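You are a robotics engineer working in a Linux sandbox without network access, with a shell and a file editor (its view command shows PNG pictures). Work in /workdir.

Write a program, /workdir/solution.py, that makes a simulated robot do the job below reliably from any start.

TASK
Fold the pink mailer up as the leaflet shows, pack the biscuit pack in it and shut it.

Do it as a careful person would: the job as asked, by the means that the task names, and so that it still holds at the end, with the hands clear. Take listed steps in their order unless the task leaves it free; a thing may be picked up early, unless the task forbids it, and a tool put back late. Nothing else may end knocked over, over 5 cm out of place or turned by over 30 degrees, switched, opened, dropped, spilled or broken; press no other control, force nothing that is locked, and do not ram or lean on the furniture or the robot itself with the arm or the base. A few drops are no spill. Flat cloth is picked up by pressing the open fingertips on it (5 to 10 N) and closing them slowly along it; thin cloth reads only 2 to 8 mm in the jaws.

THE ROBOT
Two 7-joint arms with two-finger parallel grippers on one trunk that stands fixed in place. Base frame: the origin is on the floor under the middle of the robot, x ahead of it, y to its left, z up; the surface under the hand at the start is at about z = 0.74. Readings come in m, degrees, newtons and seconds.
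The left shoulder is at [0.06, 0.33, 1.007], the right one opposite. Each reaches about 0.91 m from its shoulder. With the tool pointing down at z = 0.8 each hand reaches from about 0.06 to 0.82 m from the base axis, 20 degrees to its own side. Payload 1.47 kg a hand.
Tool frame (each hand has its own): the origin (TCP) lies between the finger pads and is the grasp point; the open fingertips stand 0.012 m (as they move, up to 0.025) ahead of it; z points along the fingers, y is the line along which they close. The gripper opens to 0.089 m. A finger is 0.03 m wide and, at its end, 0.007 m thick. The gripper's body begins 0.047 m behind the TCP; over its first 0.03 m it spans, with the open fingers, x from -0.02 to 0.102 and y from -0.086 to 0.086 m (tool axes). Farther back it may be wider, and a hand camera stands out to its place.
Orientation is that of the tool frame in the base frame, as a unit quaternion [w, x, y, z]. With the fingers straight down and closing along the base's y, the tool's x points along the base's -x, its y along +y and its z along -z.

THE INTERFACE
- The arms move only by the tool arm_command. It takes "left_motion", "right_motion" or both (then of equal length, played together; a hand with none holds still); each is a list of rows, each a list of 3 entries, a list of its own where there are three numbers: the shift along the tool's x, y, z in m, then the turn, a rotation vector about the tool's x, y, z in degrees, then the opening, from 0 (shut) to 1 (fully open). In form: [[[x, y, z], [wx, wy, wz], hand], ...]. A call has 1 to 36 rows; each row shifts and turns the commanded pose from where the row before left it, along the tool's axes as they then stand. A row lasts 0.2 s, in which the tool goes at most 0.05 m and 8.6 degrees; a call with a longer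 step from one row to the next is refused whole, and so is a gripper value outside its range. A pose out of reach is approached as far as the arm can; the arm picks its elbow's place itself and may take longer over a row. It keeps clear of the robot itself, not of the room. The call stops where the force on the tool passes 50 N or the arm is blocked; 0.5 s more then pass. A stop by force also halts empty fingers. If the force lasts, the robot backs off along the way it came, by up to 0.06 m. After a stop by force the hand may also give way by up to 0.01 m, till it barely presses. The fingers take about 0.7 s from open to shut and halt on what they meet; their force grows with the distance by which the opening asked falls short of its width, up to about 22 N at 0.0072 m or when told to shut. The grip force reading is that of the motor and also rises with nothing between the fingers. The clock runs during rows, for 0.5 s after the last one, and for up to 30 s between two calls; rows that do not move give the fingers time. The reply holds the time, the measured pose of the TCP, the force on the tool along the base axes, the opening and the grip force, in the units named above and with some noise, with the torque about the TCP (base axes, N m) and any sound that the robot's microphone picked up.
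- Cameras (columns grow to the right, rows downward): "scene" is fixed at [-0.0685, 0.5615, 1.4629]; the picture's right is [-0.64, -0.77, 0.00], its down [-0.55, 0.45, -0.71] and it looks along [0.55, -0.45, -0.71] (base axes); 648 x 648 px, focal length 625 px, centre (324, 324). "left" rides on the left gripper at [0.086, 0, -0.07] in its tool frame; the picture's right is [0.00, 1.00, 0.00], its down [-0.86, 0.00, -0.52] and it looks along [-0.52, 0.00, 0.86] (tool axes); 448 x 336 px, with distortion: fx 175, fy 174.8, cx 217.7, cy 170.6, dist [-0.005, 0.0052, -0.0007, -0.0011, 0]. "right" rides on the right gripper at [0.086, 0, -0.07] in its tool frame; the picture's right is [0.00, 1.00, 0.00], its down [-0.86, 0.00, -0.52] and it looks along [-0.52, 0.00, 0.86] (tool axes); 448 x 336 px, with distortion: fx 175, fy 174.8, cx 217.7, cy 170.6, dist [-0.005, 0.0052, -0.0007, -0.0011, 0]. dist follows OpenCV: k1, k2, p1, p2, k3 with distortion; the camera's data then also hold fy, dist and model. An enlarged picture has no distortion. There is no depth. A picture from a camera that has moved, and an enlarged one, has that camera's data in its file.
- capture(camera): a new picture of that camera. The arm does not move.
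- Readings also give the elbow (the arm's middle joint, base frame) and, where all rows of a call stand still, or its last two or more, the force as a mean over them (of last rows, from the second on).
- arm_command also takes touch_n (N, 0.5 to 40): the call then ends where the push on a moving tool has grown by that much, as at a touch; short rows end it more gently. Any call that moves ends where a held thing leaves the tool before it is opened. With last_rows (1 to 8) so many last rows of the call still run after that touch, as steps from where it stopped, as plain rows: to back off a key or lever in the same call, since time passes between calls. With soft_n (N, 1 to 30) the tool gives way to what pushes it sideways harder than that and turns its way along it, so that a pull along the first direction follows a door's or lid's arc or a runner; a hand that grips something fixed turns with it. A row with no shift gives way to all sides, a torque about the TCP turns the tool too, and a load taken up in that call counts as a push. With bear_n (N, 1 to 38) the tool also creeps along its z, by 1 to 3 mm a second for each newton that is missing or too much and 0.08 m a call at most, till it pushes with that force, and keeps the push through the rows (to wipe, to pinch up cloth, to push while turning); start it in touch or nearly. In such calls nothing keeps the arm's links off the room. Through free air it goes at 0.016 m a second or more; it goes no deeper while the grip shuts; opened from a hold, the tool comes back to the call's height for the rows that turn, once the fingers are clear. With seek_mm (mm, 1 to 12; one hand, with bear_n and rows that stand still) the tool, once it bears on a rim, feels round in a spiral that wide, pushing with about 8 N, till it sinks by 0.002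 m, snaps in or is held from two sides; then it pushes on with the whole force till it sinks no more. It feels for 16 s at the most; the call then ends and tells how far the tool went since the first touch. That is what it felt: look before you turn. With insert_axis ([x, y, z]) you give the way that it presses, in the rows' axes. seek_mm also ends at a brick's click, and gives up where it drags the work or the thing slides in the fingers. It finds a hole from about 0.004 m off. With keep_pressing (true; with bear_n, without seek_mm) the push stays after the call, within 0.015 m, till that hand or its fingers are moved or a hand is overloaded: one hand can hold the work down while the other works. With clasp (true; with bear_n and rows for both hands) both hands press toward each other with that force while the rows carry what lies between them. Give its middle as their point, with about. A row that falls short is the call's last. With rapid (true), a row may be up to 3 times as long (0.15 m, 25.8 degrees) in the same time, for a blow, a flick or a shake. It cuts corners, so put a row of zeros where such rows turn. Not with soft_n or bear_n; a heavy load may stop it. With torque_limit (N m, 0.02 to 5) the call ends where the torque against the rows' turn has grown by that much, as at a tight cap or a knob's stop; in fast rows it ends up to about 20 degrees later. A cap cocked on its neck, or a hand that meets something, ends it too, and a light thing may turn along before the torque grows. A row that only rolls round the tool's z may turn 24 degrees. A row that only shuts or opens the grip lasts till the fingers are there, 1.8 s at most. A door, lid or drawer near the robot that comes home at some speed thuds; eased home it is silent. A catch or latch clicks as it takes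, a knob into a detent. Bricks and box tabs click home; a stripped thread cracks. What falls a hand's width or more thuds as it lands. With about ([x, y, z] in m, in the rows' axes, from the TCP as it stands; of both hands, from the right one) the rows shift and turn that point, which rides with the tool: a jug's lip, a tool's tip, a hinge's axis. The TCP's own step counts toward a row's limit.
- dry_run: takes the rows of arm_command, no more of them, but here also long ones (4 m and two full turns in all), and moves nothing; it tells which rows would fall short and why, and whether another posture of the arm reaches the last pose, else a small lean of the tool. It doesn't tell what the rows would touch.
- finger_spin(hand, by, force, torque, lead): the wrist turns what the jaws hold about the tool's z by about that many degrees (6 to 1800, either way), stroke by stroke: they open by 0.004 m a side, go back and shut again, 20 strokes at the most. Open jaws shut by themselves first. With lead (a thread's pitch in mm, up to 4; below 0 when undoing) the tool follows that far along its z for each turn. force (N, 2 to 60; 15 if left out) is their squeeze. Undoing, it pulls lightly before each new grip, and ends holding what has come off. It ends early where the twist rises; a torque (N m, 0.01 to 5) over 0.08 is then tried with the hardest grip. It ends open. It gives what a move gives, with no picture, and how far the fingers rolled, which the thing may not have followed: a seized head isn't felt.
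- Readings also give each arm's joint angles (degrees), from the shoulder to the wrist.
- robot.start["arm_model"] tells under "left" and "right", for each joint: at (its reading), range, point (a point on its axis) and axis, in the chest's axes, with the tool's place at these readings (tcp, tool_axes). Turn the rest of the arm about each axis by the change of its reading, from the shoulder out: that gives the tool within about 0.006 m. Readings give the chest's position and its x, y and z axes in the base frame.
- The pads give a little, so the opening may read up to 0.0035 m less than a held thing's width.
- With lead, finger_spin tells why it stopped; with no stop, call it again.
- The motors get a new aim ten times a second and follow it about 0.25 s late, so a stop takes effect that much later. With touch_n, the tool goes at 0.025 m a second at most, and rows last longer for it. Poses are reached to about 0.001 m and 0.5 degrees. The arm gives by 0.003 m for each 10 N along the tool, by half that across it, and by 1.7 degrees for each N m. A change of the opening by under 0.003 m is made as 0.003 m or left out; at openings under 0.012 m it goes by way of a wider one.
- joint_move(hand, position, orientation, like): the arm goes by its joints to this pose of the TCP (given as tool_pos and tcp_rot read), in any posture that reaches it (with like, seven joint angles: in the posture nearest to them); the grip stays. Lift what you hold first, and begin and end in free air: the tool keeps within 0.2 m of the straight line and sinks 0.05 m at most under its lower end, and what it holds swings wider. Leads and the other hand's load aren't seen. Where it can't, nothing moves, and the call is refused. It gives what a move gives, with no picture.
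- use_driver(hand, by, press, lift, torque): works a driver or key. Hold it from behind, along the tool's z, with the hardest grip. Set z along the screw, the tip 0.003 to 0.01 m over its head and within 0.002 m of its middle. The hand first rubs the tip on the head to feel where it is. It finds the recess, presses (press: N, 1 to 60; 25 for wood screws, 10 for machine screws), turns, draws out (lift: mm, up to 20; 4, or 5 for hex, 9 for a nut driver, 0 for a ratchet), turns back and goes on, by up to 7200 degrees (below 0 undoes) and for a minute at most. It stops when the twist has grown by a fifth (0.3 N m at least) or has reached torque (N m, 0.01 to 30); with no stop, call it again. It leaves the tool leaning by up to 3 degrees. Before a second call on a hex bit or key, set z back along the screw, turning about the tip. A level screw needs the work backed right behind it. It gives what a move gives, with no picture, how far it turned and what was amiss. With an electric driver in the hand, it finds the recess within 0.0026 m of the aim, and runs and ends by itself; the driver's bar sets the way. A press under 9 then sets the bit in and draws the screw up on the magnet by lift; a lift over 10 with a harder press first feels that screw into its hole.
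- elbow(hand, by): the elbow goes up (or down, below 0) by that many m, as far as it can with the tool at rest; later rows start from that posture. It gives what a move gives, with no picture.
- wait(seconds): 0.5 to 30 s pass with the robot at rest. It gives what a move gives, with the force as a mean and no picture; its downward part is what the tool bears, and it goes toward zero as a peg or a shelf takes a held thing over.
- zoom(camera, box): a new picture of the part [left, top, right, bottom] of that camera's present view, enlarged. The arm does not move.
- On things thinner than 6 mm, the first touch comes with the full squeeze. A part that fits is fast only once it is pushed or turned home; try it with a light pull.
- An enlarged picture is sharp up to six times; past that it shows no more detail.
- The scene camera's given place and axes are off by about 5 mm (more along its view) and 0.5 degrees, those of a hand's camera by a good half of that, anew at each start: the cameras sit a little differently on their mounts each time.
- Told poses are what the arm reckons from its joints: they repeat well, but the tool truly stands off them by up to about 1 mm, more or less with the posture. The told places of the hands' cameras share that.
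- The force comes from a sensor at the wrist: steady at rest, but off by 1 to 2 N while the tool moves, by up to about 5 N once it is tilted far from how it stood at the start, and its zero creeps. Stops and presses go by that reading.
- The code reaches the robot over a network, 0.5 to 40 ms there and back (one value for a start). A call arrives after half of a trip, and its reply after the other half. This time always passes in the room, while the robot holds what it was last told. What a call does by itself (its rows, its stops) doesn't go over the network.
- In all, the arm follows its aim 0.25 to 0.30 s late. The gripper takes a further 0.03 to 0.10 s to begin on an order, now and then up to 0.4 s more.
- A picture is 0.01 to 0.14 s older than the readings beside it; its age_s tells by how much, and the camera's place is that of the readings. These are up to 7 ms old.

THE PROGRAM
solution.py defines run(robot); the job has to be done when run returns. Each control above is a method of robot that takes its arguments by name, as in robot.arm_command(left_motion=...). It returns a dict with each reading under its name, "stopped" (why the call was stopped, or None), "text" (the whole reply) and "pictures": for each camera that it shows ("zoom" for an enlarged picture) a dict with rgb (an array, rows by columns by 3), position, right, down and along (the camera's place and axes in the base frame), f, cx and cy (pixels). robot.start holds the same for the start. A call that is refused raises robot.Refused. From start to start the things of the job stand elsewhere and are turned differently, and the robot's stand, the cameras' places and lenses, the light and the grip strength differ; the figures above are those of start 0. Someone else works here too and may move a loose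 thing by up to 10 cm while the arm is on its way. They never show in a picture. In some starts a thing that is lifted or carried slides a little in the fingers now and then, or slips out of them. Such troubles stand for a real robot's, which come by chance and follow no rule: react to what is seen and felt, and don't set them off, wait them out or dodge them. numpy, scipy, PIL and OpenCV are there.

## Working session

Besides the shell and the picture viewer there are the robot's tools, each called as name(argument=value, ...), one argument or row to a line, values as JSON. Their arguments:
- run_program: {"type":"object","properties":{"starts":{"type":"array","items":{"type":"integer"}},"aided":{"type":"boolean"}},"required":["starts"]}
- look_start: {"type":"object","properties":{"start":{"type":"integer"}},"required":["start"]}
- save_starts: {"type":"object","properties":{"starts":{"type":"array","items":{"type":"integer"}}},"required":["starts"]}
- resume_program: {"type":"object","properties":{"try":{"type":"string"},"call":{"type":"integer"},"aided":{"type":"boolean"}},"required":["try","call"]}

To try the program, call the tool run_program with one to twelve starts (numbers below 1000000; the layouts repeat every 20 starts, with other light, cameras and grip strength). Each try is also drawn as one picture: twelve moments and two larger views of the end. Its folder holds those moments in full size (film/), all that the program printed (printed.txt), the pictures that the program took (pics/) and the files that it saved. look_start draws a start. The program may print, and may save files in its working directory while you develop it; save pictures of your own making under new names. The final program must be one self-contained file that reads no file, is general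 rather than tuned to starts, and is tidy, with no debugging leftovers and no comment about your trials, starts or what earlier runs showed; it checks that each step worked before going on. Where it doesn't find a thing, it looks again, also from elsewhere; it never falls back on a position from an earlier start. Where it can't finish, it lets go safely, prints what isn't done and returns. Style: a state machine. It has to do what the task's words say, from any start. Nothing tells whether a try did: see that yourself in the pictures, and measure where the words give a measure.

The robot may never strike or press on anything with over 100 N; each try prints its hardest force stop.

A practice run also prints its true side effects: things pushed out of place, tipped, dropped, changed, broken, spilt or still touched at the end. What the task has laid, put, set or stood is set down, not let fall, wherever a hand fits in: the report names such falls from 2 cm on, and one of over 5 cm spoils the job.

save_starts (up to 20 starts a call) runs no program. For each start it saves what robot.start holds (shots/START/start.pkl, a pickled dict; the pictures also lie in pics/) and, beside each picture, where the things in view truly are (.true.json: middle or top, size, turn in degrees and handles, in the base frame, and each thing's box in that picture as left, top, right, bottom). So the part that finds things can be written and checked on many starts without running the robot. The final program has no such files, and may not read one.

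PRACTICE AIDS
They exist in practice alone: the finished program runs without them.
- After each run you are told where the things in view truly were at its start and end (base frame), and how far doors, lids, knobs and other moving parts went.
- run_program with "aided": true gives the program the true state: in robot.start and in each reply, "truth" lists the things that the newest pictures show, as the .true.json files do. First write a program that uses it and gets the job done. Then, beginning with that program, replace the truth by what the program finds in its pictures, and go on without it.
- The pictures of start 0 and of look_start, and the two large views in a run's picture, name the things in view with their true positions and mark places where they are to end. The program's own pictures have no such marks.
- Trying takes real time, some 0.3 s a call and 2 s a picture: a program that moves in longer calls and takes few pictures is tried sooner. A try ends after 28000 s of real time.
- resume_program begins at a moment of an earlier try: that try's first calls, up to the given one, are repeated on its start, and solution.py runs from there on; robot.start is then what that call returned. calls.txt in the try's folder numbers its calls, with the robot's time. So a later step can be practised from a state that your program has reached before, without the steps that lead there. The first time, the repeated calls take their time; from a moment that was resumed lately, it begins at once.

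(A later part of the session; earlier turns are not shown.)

```bash
cd /workdir && cat runs/057*/log.txt | cut -c1-200 | tail -n +8 | head -40
```

```text
  tip [-5.8  0.1 130.1] w28 [-3. -1. 6.] [1. 1. 0.] 412 205 -25 t0 L=32 T=99
  tip [-14.6  0.5 114. ] w32 [-4. 1. 6.] [3. 1. -0.] 414 204 -25 t0 L=44 T=104
  tip [-18.8  0.4 94.3] w36 [-5. -0. 4.] [3. 1. 0.] 414 204 -25 t0 L=54 T=114
  tip [-16.9  0.5 81.2] w41 [-3. 1. 3.] [3. 1. -1.] 413 205 -25 t0 L=56 T=122
  tip [-14.7 -0.  70.7] w48 [-2. -1. 8.] [2. 1. -0.] 412 204 -25 t0 L=61
  tip [-13.5  0.4 62.8] w54 [-2. -0. 7.] [2. 1. 0.] 412 204 -25 t0 L=67 T=124
  tip [-13.5  0.4 62.8] w54 [-2. -0. 7.] [3. 1. 0.] 412 204 -25 t0 
  tip [-25.8  0.3 58.8] w72 [0. -0. 6.] [1. 1. 0.] 412 205 -26 t0 T=103
  tip [-33.2  0.  52.2] w72 [1. -2. 4.] [-0. 1. -0.] 408 206 -26 t0 L=81 T=97
  tip [-34.  0.3 44.2] w72 [1. -1. 7.] [-0. 1. -0.] 408 206 -26 t0 L=91 T=88
  tip [-34.1  0.3 44.2] w72 [1. -1. 7.] [-0. 1. -0.] 408 206 -26 t0 
 look 310 407 207 -26 e[0.4 -0.3 0.2] 2890/288 L=91+2 T=88-1?
The mailer is folded, packed and shut.
end t=618 407 207 -26 t0 
```

```bash
cd /workdir && ls && wc src/*.py && cat B
```

```text
B
L
LL
__pycache__
card.py
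clr.py
e.py
fake.py
geo.py
leaflets.pkl
lib.py
lib0.py
model.pkl
mont.py
pics
poses.pkl
pv.py
runs
shots
solution.py
src
src_051
src_053
start0
steps.py
t.py
t2.py
v
vt.py
  114   999  8066 src/dev.py
  166   924  6557 src/p1.py
  416  2675 22408 src/p2.py
  161   829  7850 src/p3.py
  686  3985 33824 src/p4.py
 1543  9412 78705 total
#!/bin/bash
# dev build; extra python lines as arguments
cd /workdir; cat src/p1.py src/p2.py src/p3.py src/p4.py src/dev.py > solution.py; for a in "$@"; do echo "$a" >> solution.py; done; python -m py_compile solution.py
```

```bash
cd /workdir && cat src/p1.py
```

```text
"""Fold the pink mailer as its leaflet shows, put the biscuit pack in and shut the lid.

Lengths are millimetres, angles degrees, forces newtons. The mailer's own frame has its origin on
the table under the middle of the base, with u toward the lid, v to the left and z up. Level
directions are given as bearings in that frame: 0 toward the lid, 90 to the left.
"""
import re
from collections import Counter, namedtuple

import cv2
import numpy as np
from scipy.optimize import least_squares
from scipy.spatial.distance import cdist
from scipy.spatial.transform import Rotation

X, Y, Z = np.eye(3)
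SIDE = {'left': 1, 'right': -1}
OTHER = {'left': 'right', 'right': 'left'}
CAMERAS = ('left', 'right', 'scene')
TABLE = 740.0
CARD = 3.0
SPAN = 88.8


class Setback(Exception):
    """A step did not go as planned."""


# ---------------------------------------------------------------- geometry

def cos_sin(angle):
    return np.cos(np.radians(angle)), np.sin(np.radians(angle))


def bearing(angle):
    return np.array([*cos_sin(angle), 0.0])


def turn(axis, angle):
    return cv2.Rodrigues(np.asarray(axis, float) * np.radians(angle))[0]


def turn_between(start, end):
    """Rotation vector, in the axes of start, that leads from one orientation to another."""
    return np.degrees(Rotation.from_matrix(start.T @ end).as_rotvec())


def tool_axes(camera, lean=0, toward=0):
    """Fingers down, the hand's camera on one bearing and the wrist leaning toward another."""
    return turn(bearing(toward + 90), lean) @ turn(Z, camera) @ np.diag([1.0, -1.0, -1.0])


def finger_reach(opening):
    """How far the fingertips stand ahead of the TCP; they swing on 55 mm links."""
    return np.sqrt(55 ** 2 - (SPAN / 2 * opening - 9.5) ** 2) - 30.45


Step = namedtuple('Step', 'point axes opening rows', defaults=(None, None, None, 1))
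STILL = Step(rows=2)


# ---------------------------------------------------------------- the mailer

Panel = namedtuple('Panel', 'parent hinge axis outline')


def cut_blank():
    """The panels of the flat blank, each after the one that it is hinged to."""
    def mirror(points, u, v):
        return [(u * a, v * b) for a, b in points]

    def both(half, u, v):
        return half + mirror(half[::-1], u, v)

    notch = [(-105.2 + 11 * s, 11 * c) for c, s in map(cos_sin, (0, 30, 60, 80))]
    corner = [(231 + 22 * s, 55 + 22 * c) for c, s in map(cos_sin, (0, 22, 45, 68, 90))]
    ear = [(55.5, 90), (55.5, 133), (59.5, 137.4), (87, 137.4), (101.3, 112.6), (102.7, 90)]
    wing = [(108, 82), (109.2, 89), (112.5, 96.3), (118, 103), (127.2, 111.2), (138.3, 118.8),
            (150.5, 125.3), (184.1, 125.3), (199.6, 82)]
    outer = both([(53.7, 93.2), (53.7, 146.4)], -1, 1)
    top = both([(49.7, 146.4), (49.7, 153.1)], -1, 1)
    inner = both([(49.6, 153.1), (46.7, 202.8), (37, 202.8), (37, 205.1), (17, 205.1), (17, 202.8)], -1, 1)
    panels = {
        'base': Panel(None, None, None, both([(-52.5, 93.2), (52.5, 93.2)], 1, -1)),
        'front': Panel('base', (-52.5, 0), Y, both([(-52.5, 90), (-105.2, 90)] + notch, 1, -1)),
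        'back': Panel('base', (52.5, 0), -Y, both([(52.5, 90), (105.6, 90)], 1, -1)),
        'lid': Panel('back', (105.6, 0), -Y, both([(105.6, 82), (207.2, 82)], 1, -1)),
        'tuck': Panel('lid', (207.2, 0), -Y, both([(207.2, 77)] + corner, 1, -1))}
    for side, s in SIDE.items():
        for name, parent, v, outline in (
                ('front ear', 'front', 90, mirror(ear, -1, 1)), ('back ear', 'back', 90, ear),
                ('wing', 'lid', 82, wing), ('outer', 'base', 93.2, outer),
                ('top', f'{side} outer', 146.4, top), ('inner', f'{side} top', 153.1, inner)):
            panels[f'{side} {name}'] = Panel(parent, (0, s * v), s * X, mirror(outline, 1, s))
    return panels


PANELS = cut_blank()
NAMES = list(PANELS)
CREASES = NAMES[1:]
SLOTS = [[(16.4 * u, 83.6 * v), (38.1 * u, 83.6 * v), (38.1 * u, 88.7 * v), (16.4 * u, 88.7 * v)]
         for u in (1, -1) for v in (1, -1)]


def fold(angles):
    """Rotation and shift of every panel for these crease angles; the others lie flat."""
    places = {'base': (np.eye(3), np.zeros(3))}
    for name, panel in PANELS.items():
        if panel.parent:
            axes, shift = places[panel.parent]
            bend = turn(panel.axis, angles.get(name, 0))
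            hinge = np.array([*panel.hinge, CARD / 2])
            places[name] = axes @ bend, shift + axes @ (hinge - bend @ hinge)
    return places


def folded(panel, point, angles):
    """Where a point of the flat blank gets to, and the normal of its panel's outer face."""
    axes, shift = fold(angles)[panel]
    return axes @ point + shift, -axes[:, 2]


def side_angles(side, outer, top, inner):
    return {f'{side} outer': outer, f'{side} top': top, f'{side} inner': inner}


class Mailer:
    """Where the mailer lies and how far each crease is folded."""

    def __init__(self, x, y, heading):
        self.angles = {name: 0.0 for name in PANELS if name != 'base'}
        self.put(x, y, heading)

    def put(self, x, y, heading):
        self.origin, self.heading, self.axes = np.array([x, y, TABLE]), heading, turn(Z, heading)

    def to_base(self, points):
        return self.origin + np.asarray(points, float) @ self.axes.T

    def from_base(self, points):
        return (points - self.origin) @ self.axes

    def corners(self):
        return self.to_base([axes @ (u, v, 0) + shift for name, (axes, shift) in fold(self.angles).items()
                             for u, v in PANELS[name].outline])

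    def aim(self, camera, lean=0, toward=0):
        return self.axes @ tool_axes(camera, lean, toward)

    def tip(self, point, axes, opening=0, finger=None, out=0, rows=1):
        """The step that brings the middle between the fingertips to a point.

        With finger, it is the tip of the finger on that bearing, out millimetres behind its pad.
        """
        side = 0 if finger is None else np.sign(axes[:, 1] @ self.axes @ bearing(finger))
        offset = [0, side * (SPAN / 2 * opening + out), finger_reach(opening)]
        return Step(self.to_base(point) - axes @ offset, axes, opening, rows)

    def touch(self, panel, u, v, axes, angles):
        """The step in which the shut fingers meet a panel's outer face, folded to these angles."""
        point, normal = folded(panel, (u, v, 0), angles)
        x, y, z = -axes.T @ self.axes @ normal
        bulk = max(14.5 * abs(x) + 6.5 * abs(y), 8 * abs(x) + 13.5 * abs(y) - 10 * z)
        return self.tip(point + normal * bulk, axes)
```

```bash
cd /workdir && cat src/p3.py src/dev.py
```

```text
# ---------------------------------------------------------------- the arms

class Arms:
    """Moves the hands through steps that are given in the base frame."""

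    def __init__(self, robot):
        self.robot = robot
        self.reading = robot.start
        self.model = robot.start['arm_model']
        self.chest = np.array(robot.start['chest position']) * 1000
        self.chest_axes = np.array(robot.start['chest axes']).T
        self.goal = {}
        self.clicks = 0
        self.loaded = False
        for hand in SIDE:
            self.settle(hand, min(1.0, self.width(hand) / SPAN))

    def point(self, hand):
        return np.array(self.reading[f'{hand}_tool_pos']) * 1000

    def axes(self, hand):
        w, *xyz = self.reading[f'{hand}_tcp_rot']
        return Rotation.from_quat([*xyz, w]).as_matrix()

    def force(self, hand):
        return np.array(self.reading[f'{hand}_contact_force'])

    def width(self, hand):
        return self.reading[f'{hand}_width'] * 1000

    def shoulder(self, hand):
        return self.chest + self.chest_axes @ self.model[hand]['point'][0] * 1000

    def give(self, hand):
        """How far the hand yields to each newton that pushes it up: the arm swings outward too."""
        outward = (self.point(hand) - self.shoulder(hand)) * [1, 1, 0]
        return 0.27 * outward / np.linalg.norm(outward) + 0.5 * Z

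    def settle(self, hand, opening):
        """Take the measured pose as the commanded one, as the robot does after a stop."""
        self.goal[hand] = Step(self.point(hand), self.axes(hand), opening)

    def shifted(self, hand, shift, rows=1):
        return Step(self.goal[hand].point + shift, rows=rows)

    def wait(self, seconds):
        self.reading = self.robot.wait(seconds=seconds)

    def track(self, hand, steps, speed, spin):
        """One pose for each row of 0.2 s along the steps."""
        poses, last = [], self.goal[hand]
        for step in steps:
            step = Step(*(old if new is None else new for old, new in zip(last, step)))
            shift, twist = step.point - last.point, turn_between(last.axes, step.axes)
            seconds = max(np.linalg.norm(shift) / speed, np.linalg.norm(twist) / spin)
            count = max(step.rows, int(np.ceil(seconds / 0.2 - 1e-6)))
            poses += [Step(last.point + shift * part, last.axes @ turn(twist, part),
                           last.opening + (step.opening - last.opening) * part)
                      for part in np.arange(1, count + 1) / count]
            last = step
        return poses

    def move(self, hand, *steps, speed=200, spin=40):
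        self.move_both({hand: steps}, speed, spin)

    def move_both(self, paths, speed=200, spin=40):
        """Play the paths together; a stop by force or a pose out of reach is a setback.

        The robot also stops where card that touched both fingers comes free. That is no mishap,
        so both hands take up their poses again and go on.
        """
        tracks = {hand: self.track(hand, steps, speed, spin) for hand, steps in paths.items()}
        for _ in range(12):
            count = min(36, max(map(len, tracks.values())))
            if not count:
                return
            poses = {hand: tracks.get(hand, []) for hand in SIDE}
            poses = {hand: (row + [(row or [self.goal[hand]])[-1]] * count)[:count] for hand, row in poses.items()}
            stop = self.play({hand: poses[hand] for hand in tracks})
            if not stop:
                self.check_reached(tracks)
                tracks = {hand: track[count:] for hand, track in tracks.items()}
                continue
            row = re.search(r'row (\d+)', stop)
            done = min(count, int(row[1])) - 1 if row else count - 1
            for hand in SIDE:
                self.settle(hand, poses[hand][done].opening)
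            if self.loaded or 'left the tool' not in stop:
                raise Setback(stop)
            tracks = {hand: self.track(hand, [poses[hand][done]._replace(rows=3)], speed, spin)
                      + tracks.get(hand, [])[done + 1:] for hand in SIDE}
        raise Setback('the move was stopped again and again')

    def feel(self, hand, step, speed):
        """Go slowly toward a pose; tells whether something stopped the hand on the way."""
        stop = self.play({hand: self.track(hand, [step], speed, 40)}, touch_n=6)
        if stop:
            for each in SIDE:
                self.settle(each, self.goal[each].opening)
        return bool(stop)

    def play(self, tracks, **options):
        for hand, poses in tracks.items():
            rows = options[f'{hand}_motion'] = []
            for last, pose in zip([self.goal[hand], *poses], poses):
                rows.append([(last.axes.T @ (pose.point - last.point) / 1000).tolist(),
                             turn_between(last.axes, pose.axes).tolist(), float(np.clip(pose.opening, 0, 1))])
        self.reading = self.robot.arm_command(**options)
        self.goal.update({hand: poses[-1] for hand, poses in tracks.items()})
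        self.clicks += ' '.join(re.findall(r'^heard.*', self.reading['text'], re.M)).count('click')
        return self.reading['stopped']

    def check_reached(self, hands):
        worst = 0
        for hand in hands:
            miss = np.linalg.norm(self.point(hand) - self.goal[hand].point) - 1.2 * np.linalg.norm(self.force(hand))
            worst = max(worst, miss)
            if miss > 2:
                self.settle(hand, self.goal[hand].opening)
        if worst > 8:
            raise Setback('a hand fell short of its place')

    def forward(self, hand, joints):
        model, axes, shift = self.model[hand], np.eye(3), np.zeros(3)
        for point, axis, at, joint in zip(model['point'], model['axis'], model['at'], joints):
            bend = turn(axis, joint - at)
            axes, shift = axes @ bend, shift + axes @ (point - bend @ point)
        return (self.chest + self.chest_axes @ (axes @ model['tcp'] + shift) * 1000,
                self.chest_axes @ axes @ np.transpose(model['tool_axes']))

    def posture(self, hand, step, seed=None):
        """Joint angles for a pose with the elbow up, the forearm unrolled and the limits far off."""
        low, high = np.transpose(self.model[hand]['range'])
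        x, y, _ = step.point - self.shoulder(hand)
        swivel = self.model[hand]['axis'][0][2] * np.degrees(np.arctan2(y, x))

        def misfit(joints):
            point, axes = self.forward(hand, joints)
            return np.r_[point - step.point, 5 * turn_between(axes, step.axes), 0.02 * joints[2], 0.005 * joints[4],
                         0.03 * np.maximum(0, np.maximum(low + 20 - joints, joints - high + 20))]

        seeds = [[swivel, 20, 0, 120, 0, pitch, roll] for pitch in (50, -45) for roll in (-120, 0, 120)]
        fits = [least_squares(misfit, joints, bounds=(low, high), max_nfev=30)
                for joints in (seeds if seed is None else [seed])]
        return min(fits, key=lambda fit: fit.cost).x

    def swing(self, hand, step, work=None):
        """Go through free air by the joints, into the posture that suits the work to follow."""
        like = self.posture(hand, step, work and self.posture(hand, work))
        *xyz, w = Rotation.from_matrix(step.axes).as_quat().tolist()
        self.reading = self.robot.joint_move(hand=hand, position=(step.point / 1000).tolist(),
                                             orientation=[w, *xyz], like=like.tolist())
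        self.goal[hand] = Step(step.point, step.axes, self.goal[hand].opening)
        if self.reading['stopped']:
            for each in SIDE:
                self.settle(each, self.goal[each].opening)
            raise Setback(self.reading['stopped'])
        if step.opening != self.goal[hand].opening:
            self.move(hand, Step(opening=step.opening))




# ================================================================ dev
import pickle, builtins, traceback
np.set_printoptions(precision=1, suppress=True, linewidth=200)
_log = open('log.txt', 'w')
def print(*a):
    _log.write(' '.join(str(x) for x in a).replace('[ ', '[').replace('  ', ' ') + '\n'); _log.flush()
TN = {'front wall': 'front', 'back wall': 'back', 'lid': 'lid', 'tuck flap': 'tuck'}
for _s in SIDE:
    TN.update({f'{_s} front ear': f'{_s} front ear', f'{_s} back ear': f'{_s} back ear', f'{_s} lid wing': f'{_s} wing',
               f'{_s} outer wall': f'{_s} outer', f'{_s} wall top': f'{_s} top', f'{_s} inner wall': f'{_s} inner'})
def ab(n): return ''.join(w[0] for w in n.split()).upper()
class Spy:
    def __init__(s, robot):
        s.r = robot; s.Refused = robot.Refused; s.start = dict(robot.start); s.n = 0; s.now = {}; s.T = {}; s.ang = {}; s.clock = 0
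        if 'arm_model' not in s.start:
            st = pickle.load(open('/workdir/shots/19/start.pkl', 'rb')); s.start['arm_model'] = st['arm_model']
        s.note(robot.start); s.last = robot.start
    def note(s, r):
        t = r.get('truth')
        if t:
            t = t['things'] if isinstance(t, dict) else t
            s.now = {x['name'].replace('pink mailer ', ''): x for x in t}; s.T.update(s.now)
            s.ang.update({TN[n]: x['now'] for n, x in s.now.items() if n in TN and 'now' in x})
        if 'clock' in r: s.clock = r['clock']; s.last = r
    def __getattr__(s, name):
        def call(**kw):
            r = getattr(s.r, name)(**kw); s.n += 1; s.note(r)
            if r.get('stopped'): print('  STOP', s.n, r['stopped'][:110])
            h = re.findall(r'^heard.*', r.get('text', ''), re.M)
            if h: print('  ', s.n, *h)
            if name == 'joint_move' and VERBOSE: print('  jm', kw['hand'][0], np.round(kw['like']).astype(int), np.round(np.array(r[kw['hand'] + '_joint angles']) - kw['like']).astype(int))
            if name == 'arm_command' and VERBOSE:
                o = []
                for h in SIDE:
                    if h + '_motion' in kw:
                        f = np.array(r[h + '_contact_force']); q = np.array(r[h + '_joint angles'])
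                        if np.linalg.norm(f) > 1.5 or abs(q[2]) > 25: o += [h[0], (JOB.mailer.axes.T @ f) if JOB.mailer else f, 'w%.1f' % (r[h + '_width'] * 1000)] + ([q.astype(int)] if abs(q[2]) > 25 else [])
                if o: print('  ', s.n, *o)
            if name in ('zoom', 'capture'):
                pic = r['pictures']['zoom' if name == 'zoom' else kw['camera']]
                m = JOB.mailer
                pickle.dump(dict(pic=pic, cam=kw['camera'], now=getattr(s, 'now', {}), T=dict(s.T), ang=dict(s.ang), state=STATE[0], tag=TAG[0], reading={k: v for k, v in s.last.items() if k.startswith(('left', 'right'))},
                                 belief=(m.origin.copy(), m.heading, dict(m.angles)) if m else None), open('v%03d.pkl' % s.n, 'wb'))
            return r
        return call
    def pose(s):
        m = s.T['pink mailer']; return m['centre'][0] * 1000, m['centre'][1] * 1000, (m['yaw'] + 90 + 180) % 360 - 180
STATE = [None]; TAG = [None]; VERBOSE = 0
def show(spy):
    m = spy.T.get('pink mailer')
    return ('%.0f %.0f %.0f t%s ' % (*spy.pose(), m['tilt']) if m else '') + ' '.join('%s=%.0f' % (ab(n), a) for n, a in sorted(spy.ang.items()) if abs(a - SHOWN.get(n, 0)) > 1.5 and not SHOWN.update({n: a}))
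SHOWN = {}
LASTFIT = [None]
_holds = Fit.holds
def _h(self): LASTFIT[0] = self; return _holds(self)
Fit.holds = _h
class LogEyes(Eyes):
    def err(s, m, creases=(), got=None):
        r = s.robot; f = LASTFIT[0]; ev = '%.0f/%.0f' % tuple(f.evidence().sum((1, 2))) if f else ''
        if 'pink mailer' not in r.T: return '%.0f %.0f %.0f %s ' % (*m.origin[:2], m.heading, ev) + ' '.join('%s=%.0f%s' % (ab(c), m.angles[c], '?' * bool(got and np.isnan(got[c]))) for c in creases)
        x, y, h = r.pose(); e = np.r_[-m.from_base(np.array([x, y, TABLE]))[:2], m.heading - h]
        return '%.0f %.0f %.0f e%s %s ' % (x, y, h, e, ev) + ' '.join('%s=%.0f%+.0f%s' % (ab(c), r.ang.get(c, 0), m.angles[c] - r.ang.get(c, 0), '?' * bool(got and np.isnan(got[c]))) for c in creases)
    def search(s, m, creases):
        ok = Eyes.search(s, m, creases); print('  search', ok, s.robot.n, s.err(m, sorted(creases))); return ok
    def calibrate(s, m, views):
        Eyes.calibrate(s, m, views); print('  calib', s.err(m))
    def measure(s, m, hands, creases):
        TAG[0] = (s.robot.n, tuple(creases))
        try: got = Eyes.measure(s, m, hands, creases)
        except Setback: print('  BAD look', s.robot.n, s.err(m, creases)); raise
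        finally: TAG[0] = None
        print('  look', s.robot.n, s.err(m, creases, got)); return got
    def find_pack(s, camera, floor=TABLE, near=None):
        p = Eyes.find_pack(s, camera, floor, near); t = s.robot.T.get('biscuit pack'); o = ''
        if t: o = 'true %s %.0f' % (np.array(t['centre']) * 1000, t['yaw']) + (' e%s %.0f' % (p.centre[:2] - np.array(t['centre'][:2]) * 1000, (p.along - t['yaw'] + 90) % 180 - 90) if p else '')
        print('  pack', s.robot.n, camera, p and '%s %.0f %.2f' % (JOB.mailer.from_base(p.centre)[:2], p.along, p.likeness), o); return p
def _wrap(name):
    f = getattr(Job, name)
    def g(self, *a):
        STATE[0] = (name, *a); print('==', name, *a, 'call', self.robot.n, 't=%.0f' % self.robot.clock)
        if self.mailer: pickle.dump(dict(state=STATE[0], mailer=vars(self.mailer), holding={h: (n, [tuple(x) for x in w]) for h, (n, w) in self.holding.items()}, goal={h: tuple(g) for h, g in self.arms.goal.items()}, level=self.level, loose=self.loose, clicks=self.arms.clicks, n=self.robot.n, T=self.robot.T, ang=self.robot.ang, model=self.arms.model, eyes={k: v for k, v in vars(self.eyes).items() if k not in ('robot', 'arms')}), open('s%03d.pkl' % self.robot.n, 'wb'))
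        if STOP_AT and STOP_AT(STATE[0], self): raise SystemExit
        return f(self, *a)
    setattr(Job, name, g)
for _n in 'survey crease_back crease_front fold_front fold_back carry fold_ear square_back raise_side roll_side fold_wing fold_tuck pack shut press_lid'.split(): _wrap(_n)
STOP_AT = None; RESUME = None; HOOK = None
def run(robot):
    global JOB
    st = pickle.load(open(RESUME, 'rb')) if RESUME else None
    if st and 'left_tool_pos' not in robot.start: robot.start = {**robot.start, **robot.arm_command(left_motion=[[[0, 0, 0], [0, 0, 0], float(st['goal']['left'][2])]])}; st['n'] += 1
    if st: robot.start = {**robot.start, 'pictures': {}}
    spy = Spy(robot); JOB = job = Job(spy); state = ('survey',)
    job.eyes = LogEyes.__new__(LogEyes); job.eyes.__init__(spy, job.arms) if 'pictures' in spy.start and not st else vars(job.eyes).update(robot=spy, arms=job.arms)
    if st:
        job.mailer = Mailer(0, 0, 0); vars(job.mailer).update(st['mailer']); state = st['state']; spy.n = st['n']; spy.T = {**st['T'], **spy.T}; spy.ang = {**st['ang'], **spy.ang}
        job.holding = {h: (n, [Step(*x) for x in w]) for h, (n, w) in st['holding'].items()}; job.arms.goal = {h: Step(*g) for h, g in st['goal'].items()}
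        job.level = st.get('level'); job.loose = st.get('loose', set()); job.arms.clicks = st.get('clicks', 0); job.arms.model = st['model']; vars(job.eyes).update(st['eyes'])
    try:
        if HOOK: state = HOOK(job) or state
        job.run(state, lost=not st)
    except SystemExit: pass
    except Exception: print(traceback.format_exc())
    print('end t=%.0f' % spy.clock, show(spy))
def stepwise(job, hand):
    """log true angles after every step of this hand's moves"""
    mv = job.arms.move
    def move(h, *steps, **kw):
        if h != hand or len(steps) < 4: return mv(h, *steps, **kw)
        for st in steps:
            mv(h, st, **kw); job.robot.capture(camera='scene'); m = job.mailer
            print('    tip', m.from_base(job.arms.point(h) + job.arms.goal[h].axes[:, 2] * finger_reach(0)), 'w%.0f' % job.arms.width(h), *[(m.axes.T @ job.arms.force(x)).round() for x in SIDE], show(job.robot))
    job.arms.move = move
```

```bash
cd /workdir && sed -n 1,350p src/p4.py
```

```text
# ---------------------------------------------------------------- the job

SEARCH_MIDDLE = (380, 130, 0)
WORK_PLACE = (390, 205, -26)
POSTS = [{'left': ((400, 470, 1000), 140), 'right': ((400, -150, 1020), 130)},
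         {'left': ((330, 330, 1070), 150), 'right': ((340, -110, 1050), 185)},
         {'left': ((480, 430, 1050), 90), 'right': ((470, -40, 1060), 100)}]
GRIP = -66
GIVE = np.array([0.9, 0.9, 0.45])
PACK_LENGTH, PACK_WIDTH = 130, 50
TRIES = 6


class Job:
    """The state machine. A state does one step, checks it and returns the state to go on with."""

    def __init__(self, robot):
        self.robot = robot
        self.arms = Arms(robot)
        self.eyes = Eyes(robot, self.arms)
        self.mailer = Mailer(*SEARCH_MIDDLE)
        self.loose = set()
        self.holding = {}
        self.level = self.pickup = None
        self.tries = Counter()

    def run(self, state=('survey',), lost=True):
        while state:
            name = ' '.join(state).replace('_', ' ')
            self.tries[state] += 1
            if self.tries[state] > TRIES:
                print(f'Not done: the step "{name}" and all after it, up to shutting the packed mailer.')
                break
            try:
                if lost:
                    self.find_mailer()
                lost = False
                state = getattr(self, state[0])(*state[1:])
            except (Setback, self.robot.Refused) as trouble:
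                print(f'Setback in "{name}": {trouble}')
                self.back_off()
                lost = True
        else:
            print('The mailer is folded, packed and shut.')
        self.back_off()

    # ---- places and holds

    def park(self, hand, post=POSTS[0]):
        point, camera = post[hand]
        self.arms.swing(hand, Step(np.array(point, float), tool_axes(camera), 0))

    def back_off(self):
        """Let go, draw both hands back along their fingers and take them well clear."""
        arms = self.arms
        for hand in sorted(SIDE, key=lambda hand: hand in self.holding):
            try:
                if arms.loaded and hand == 'right':
                    self.return_pack()
                self.let_go(hand)
                point, axes, opening, _ = arms.goal[hand]
                if point[2] < TABLE + 230:
                    if arms.width(hand) > 1.5 and opening < 0.05:
                        arms.move(hand, Step(opening=min(1, (arms.width(hand) + 15) / SPAN), rows=3))
                    point = point - axes[:, 2] * 60
                    arms.move(hand, Step(point), Step(np.r_[point[:2], max(point[2], TABLE + 240)]), speed=120)
                self.park(hand)
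            except (Setback, self.robot.Refused) as trouble:
                print(f'The {hand} hand could not get clear: {trouble}')

    def let_go(self, hand):
        if hand in self.holding:
            _, way_out = self.holding.pop(hand)
            self.arms.move(hand, *way_out, speed=80)

    def press_down(self, hand, u, v, axes, force):
        """Pin the flat card to the table with the shut fingers, without shoving it sideways."""
        m, arms = self.mailer, self.arms
        if self.holding.get(hand, [None])[0] == (u, v):
            return
        above = m.tip((u, v, 50), axes)
        away = above._replace(point=above.point - 90 * axes[:, 2])
        if hand in self.holding:
            arms.move(hand, *self.holding.pop(hand)[1][:2], speed=80)
        else:
            arms.swing(hand, away, above)
        clear = m.tip((u, v, CARD + 2 + 14 * abs(axes[2, 0]) + 5 * abs(axes[2, 1])), axes)
        arms.move(hand, above, clear, STILL)
        self.holding[hand] = (u, v), [Step(clear.point + Z, rows=3), above, away]
        zero = arms.force(hand)
        give = arms.give(hand)
        arms.move(hand, arms.shifted(hand, -2 * Z), arms.shifted(hand, -2 * Z - give * force, rows=3), STILL)
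        for _ in range(5):
            lack = force * Z - (arms.force(hand) - zero)
            if abs(lack[2]) < 0.12 * force and np.hypot(*lack[:2]) < 1.5:
                return
            change = -give * lack[2] - 0.5 * lack * [1, 1, 0]
            arms.move(hand, arms.shifted(hand, np.clip(change, -6, 6), rows=2), STILL)
        raise Setback('the card is not pinned down')

    def pinch(self, hand, name, point, aim, opening, width):
        """Take a standing wall between the fingers, unless they have it already."""
        m, arms = self.mailer, self.arms

        def has_it():
            return abs(arms.width(hand) - width) < 0.6 * width

        def at(back, opening, rows=1):
            step = m.tip(point, m.aim(*aim), opening, rows=rows)
            return step._replace(point=step.point - back * step.axes[:, 2])

        if self.holding.get(hand, [None])[0] == name and has_it():
            return
        self.let_go(hand)
        above = at(105, opening)
        arms.swing(hand, above._replace(point=above.point + m.axes @ [-35, 70 * SIDE[hand], 50]), at(0, opening))
        if not self.holding:
            arms.move(hand, above)
            self.look(SIDE)
        arms.move(hand, at(105, opening), at(0, opening), at(0, 0, 4), STILL)
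        self.holding[hand] = name, self.way_out(hand, opening)
        if not has_it():
            raise Setback(f'the {name} is not between the fingers')

    def way_out(self, hand, opening):
        point, axes, *_ = self.arms.goal[hand]
        return [Step(point, axes, opening, 3), Step(point - axes[:, 2] * 50), Step(point - axes[:, 2] * 110)]

    def hold_front(self, hand):
        m = self.mailer
        if hand == 'left':
            self.let_go_of_front('right')
            self.pinch(hand, 'front wall', (-52.5, 50, 24), (90, 20, 90), 0.45, CARD)
            self.clear_away('right')
        else:
            self.pinch(hand, 'front wall', (-52.5, -72, 20), (90, 8, -90), 0.45, CARD)

    def let_go_of_front(self, hand):
        if self.holding.get(hand, [None])[0] == 'front wall':
            self.clear_away(hand)

    def clear_away(self, hand):
        if hand in self.holding:
            self.let_go(hand)
            self.arms.swing(hand, self.lookout(hand))

    # ---- looks

    def lookout(self, hand):
        m = self.mailer
        return m.tip((10, 160 * SIDE[hand], 215), m.aim(160 if hand == 'left' else 180))

    def look(self, hands, *creases):
        """Measure the mailer anew. A crease whose panels are not seen gives an angle that passes no test."""
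        self.loose.update(creases)
        return self.eyes.measure(self.mailer, hands, creases)

    def go(self, hand, step):
        if np.linalg.norm(self.arms.goal[hand].point - step.point) > 10:
            self.arms.swing(hand, step)

    def inspect(self, hand, *creases):
        """Look at the mailer from above the hand's own side of it."""
        self.go(hand, self.lookout(hand))
        return self.look([hand], *creases)

    def inspect_from_both_sides(self, *creases):
        for hand in SIDE:
            self.go(hand, self.lookout(hand))
        return self.look(SIDE, *creases)

    def inspect_front(self):
        """Look at the blank with both hands, the right one from above the front edge."""
        self.go('right', self.over_edge())
        return self.look(SIDE, 'front', 'back')

    def over_edge(self):
        return self.mailer.tip((-113, GRIP, 120), self.mailer.aim(90, 7, 180), 0.5, 180)

    def find_mailer(self):
        """Search for the mailer from where the hands are, then from other posts."""
        if self.eyes.search(self.mailer, self.loose):
            return
        for post in POSTS[::-1]:
            for hand in SIDE:
                self.park(hand, post)
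            if self.eyes.search(self.mailer, self.loose):
                return self.back_off()
        raise Setback('the mailer is not in sight')

    def find_pack(self):
        """Search for the pack from beside the mailer, then from other posts."""
        self.go('right', self.lookout('right'))
        for post in [None, *POSTS]:
            if post:
                self.park('right', post)
            for camera in CAMERAS:
                pack = self.eyes.find_pack(camera)
                if pack:
                    return pack
        raise Setback('the pack is not in sight')

    # ---- lifting an edge that lies flat

    def engage(self, edge, axes, force):
        """Set the front finger's pad against the blank's front edge; tells how far past it the hand aims."""
        m, arms = self.mailer, self.arms

        def at(depth, height, rows=1):
            return m.tip(edge + [depth, 0, height], axes, 0.5, 180, rows=rows)

        if self.level is None:
            arms.move('right', at(12, 40), at(12, CARD + 3), STILL)
            zero = arms.force('right')
            for height in np.arange(-0.5, -5, -1):
                arms.move('right', at(12, CARD + height), STILL)
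                felt = (arms.force('right') - zero)[2]
                if felt > 1.2:
                    break
            self.level = height + 0.5 * felt - 0.2
        depth, height = 0.8 * force, self.level
        arms.move('right', at(-5, 20 if arms.point('right')[2] > TABLE + 60 else 8), at(-5, height + 1.5), STILL)
        zero = arms.force('right')
        arms.move('right', at(-2, height + 0.3), at(0, height), at(depth, height, 3), STILL)
        for _ in range(4):
            felt = -(arms.force('right') - zero) @ m.axes[:, 0]
            if felt > 0.88 * force:
                return depth
            depth += min(3, 0.8 * (force - felt))
            arms.move('right', at(depth, height), STILL)
        raise Setback('the finger finds no hold on the front edge')

    def lift_edge(self, crease, push, pull, top, speed):
        """Swing the front edge up about a crease by friction alone, and ease it down again."""
        m, arms = self.mailer, self.arms
        hinge = PANELS[crease].hinge[0]
        length = hinge + 105.2
        self.inspect_front()
        axes, start = self.over_edge().axes, m.angles[crease] * (m.angles[crease] > 3)
        sink = min(3, length * cos_sin(start)[1])

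        def edge(angle):
            c, s = cos_sin(angle)
            return np.array([hinge - length * c, GRIP, length * s - sink])

        def at(angle, share=1.0, pull=pull):
            c, s = cos_sin(angle)
            load = pull * min(1, (angle - start) / 14) * np.array([s, 0, c]) + push * np.array([c, 0, -s])
            return m.tip(edge(angle) + self.level * Z + load * [share * depth / push, 0, GIVE[2]], axes, 0.5, 180)

        depth = self.engage(edge(start), axes, push + (hinge > 0))
        arms.move('right', *map(at, np.arange(start + 3, top + 1, 3)), STILL, speed=speed)
        arms.move('right', *(at(angle, 0.8, min(pull, 2)) for angle in range(top - 9, 19, -7)), speed=2 * speed)
        off = arms.goal['right'].point - 25 * m.axes[:, 0]
        arms.move('right', Step(off), self.over_edge())

    # ---- handling the pack

    def pack_corners(self, pack):
        corners = np.array([(1, 1, 0), (1, -1, 0), (-1, 1, 0), (-1, -1, 0)]) * [PACK_LENGTH / 2, PACK_WIDTH / 2, 0]
        return self.mailer.from_base(pack.centre + corners @ turn(Z, pack.along).T)

    def lies_right(self, pack):
        """Whether the pack is in the box and leaves room for the wings and the tuck flap."""
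        u, v, _ = self.pack_corners(pack).T
        return u.min() > -43 and u.max() < 56 and abs(v).max() < 80

    def pick_pack(self, pack):
        """Take the pack across its width, looking at it again on the way down."""
        arms = self.arms
        camera = (pack.along + 10) % 180 - 10
        boxed = np.all(abs(self.pack_corners(pack).mean(0)[:2]) < [50, 50])
        floor, wide = (TABLE + CARD, 0.7) if boxed else (TABLE, 0.95)

        def over(height, opening=wide, rows=1):
            axes = tool_axes(camera + (pack.along - camera + 90) % 180 - 90)
            return Step(np.r_[pack.centre[:2], floor + height + finger_reach(0.56)], axes, opening, rows)

        arms.swing('right', over(110))
        for _ in range(2):
            pack = self.eyes.find_pack('right', floor, pack.centre)
            if not pack:
                raise Setback('the pack is no longer where it was')
            arms.move('right', over(60), STILL)
        if arms.feel('right', over(8), 25):
            raise Setback('a finger has met something beside the pack')
        arms.move('right', over(8, 0, 4), STILL)
        if abs(arms.width('right') - PACK_WIDTH) > 7:
            raise Setback('the pack is not between the fingers')
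        self.pickup, arms.loaded = arms.goal['right'], True
        arms.move('right', over(78 if boxed else 26, 0), STILL, speed=100)
        return boxed

    def place_pack(self, boxed):
        """Carry the pack low to the box, over its wall, and set it down on the base."""
        m, arms = self.mailer, self.arms

        def at(u, v, height, opening=0, rows=1):
            return m.tip((u, v, height), m.aim(90), 0.56)._replace(opening=opening, rows=rows)

        if not boxed:
            arms.move('right', at(-30, -240, 28), STILL, speed=150)
            self.look(['left'], 'lid', 'tuck')
            arms.move('right', at(-30, -185, 80), at(-30, -60, 80), speed=150)
        arms.move('right', at(-22, 0, 80), STILL, speed=150)
        pack = self.eyes.find_pack('right', TABLE + 72, arms.point('right'))
        if abs(arms.width('right') - PACK_WIDTH) > 7:
            raise Setback('the pack has slipped')
        v = -np.clip(m.from_base(pack.centre)[1], -30, 30) if pack else 0
        arms.move('right', at(-8, v, 70), STILL, speed=80)
        arms.feel('right', at(-4, v, 9.5), 15)
        if arms.point('right')[2] > at(-4, v, 35).point[2]:
            raise Setback('the pack does not go into the box')
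        arms.loaded = False
        arms.move('right', Step(opening=0.68, rows=4), STILL, at(-4, v, 55, 0.68), at(-30, v, 90, 0.68),
                  at(-40, -150, 150, 0.68))

    def return_pack(self):
        """Set a pack that is still in the hand down where it was taken."""
        arms, spot = self.arms, self.pickup
        arms.loaded = False
        if arms.width('right') > PACK_WIDTH / 2:
            high = spot.point + 75 * Z
            arms.move('right', Step(np.r_[arms.goal['right'].point[:2], high[2]]), Step(high, spot.axes), speed=150)
            arms.feel('right', spot, 15)
            arms.move('right', Step(opening=0.7, rows=4), STILL)

    # ---- states

    def survey(self):
        """Learn from several views of the flat blank how the cameras really sit."""
        m, arms = self.mailer, self.arms
        self.park('left')
        views = []
        for hand, s in (('right', -1), ('left', 1)):
            for point, aim in (((90, 50 * s, 215), (130 - 20 * s, 0, 0)), ((40, 30 * s, 210), (10, 10, 190 - 50 * s))):
                arms.swing(hand, m.tip(point, m.aim(*aim)))
                views.append(self.eyes.view(hand, m.corners()))
            if hand == 'right':
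                self.park(hand)
                views.append(self.eyes.view('scene', m.corners()))
        self.eyes.calibrate(m, views)
        return ('crease_back',)

    def crease_back(self):
        """Turn the front of the blank up like a page, so that the lid end will stand off the table."""
        m = self.mailer
        if m.angles['back'] < 13:
            self.press_down('left', 72, -58, m.aim(-35, 40, 55), 25)
            self.lift_edge('back', 7 + min(3, self.tries[('crease_back',)]), 1.6, 54, 60)
```

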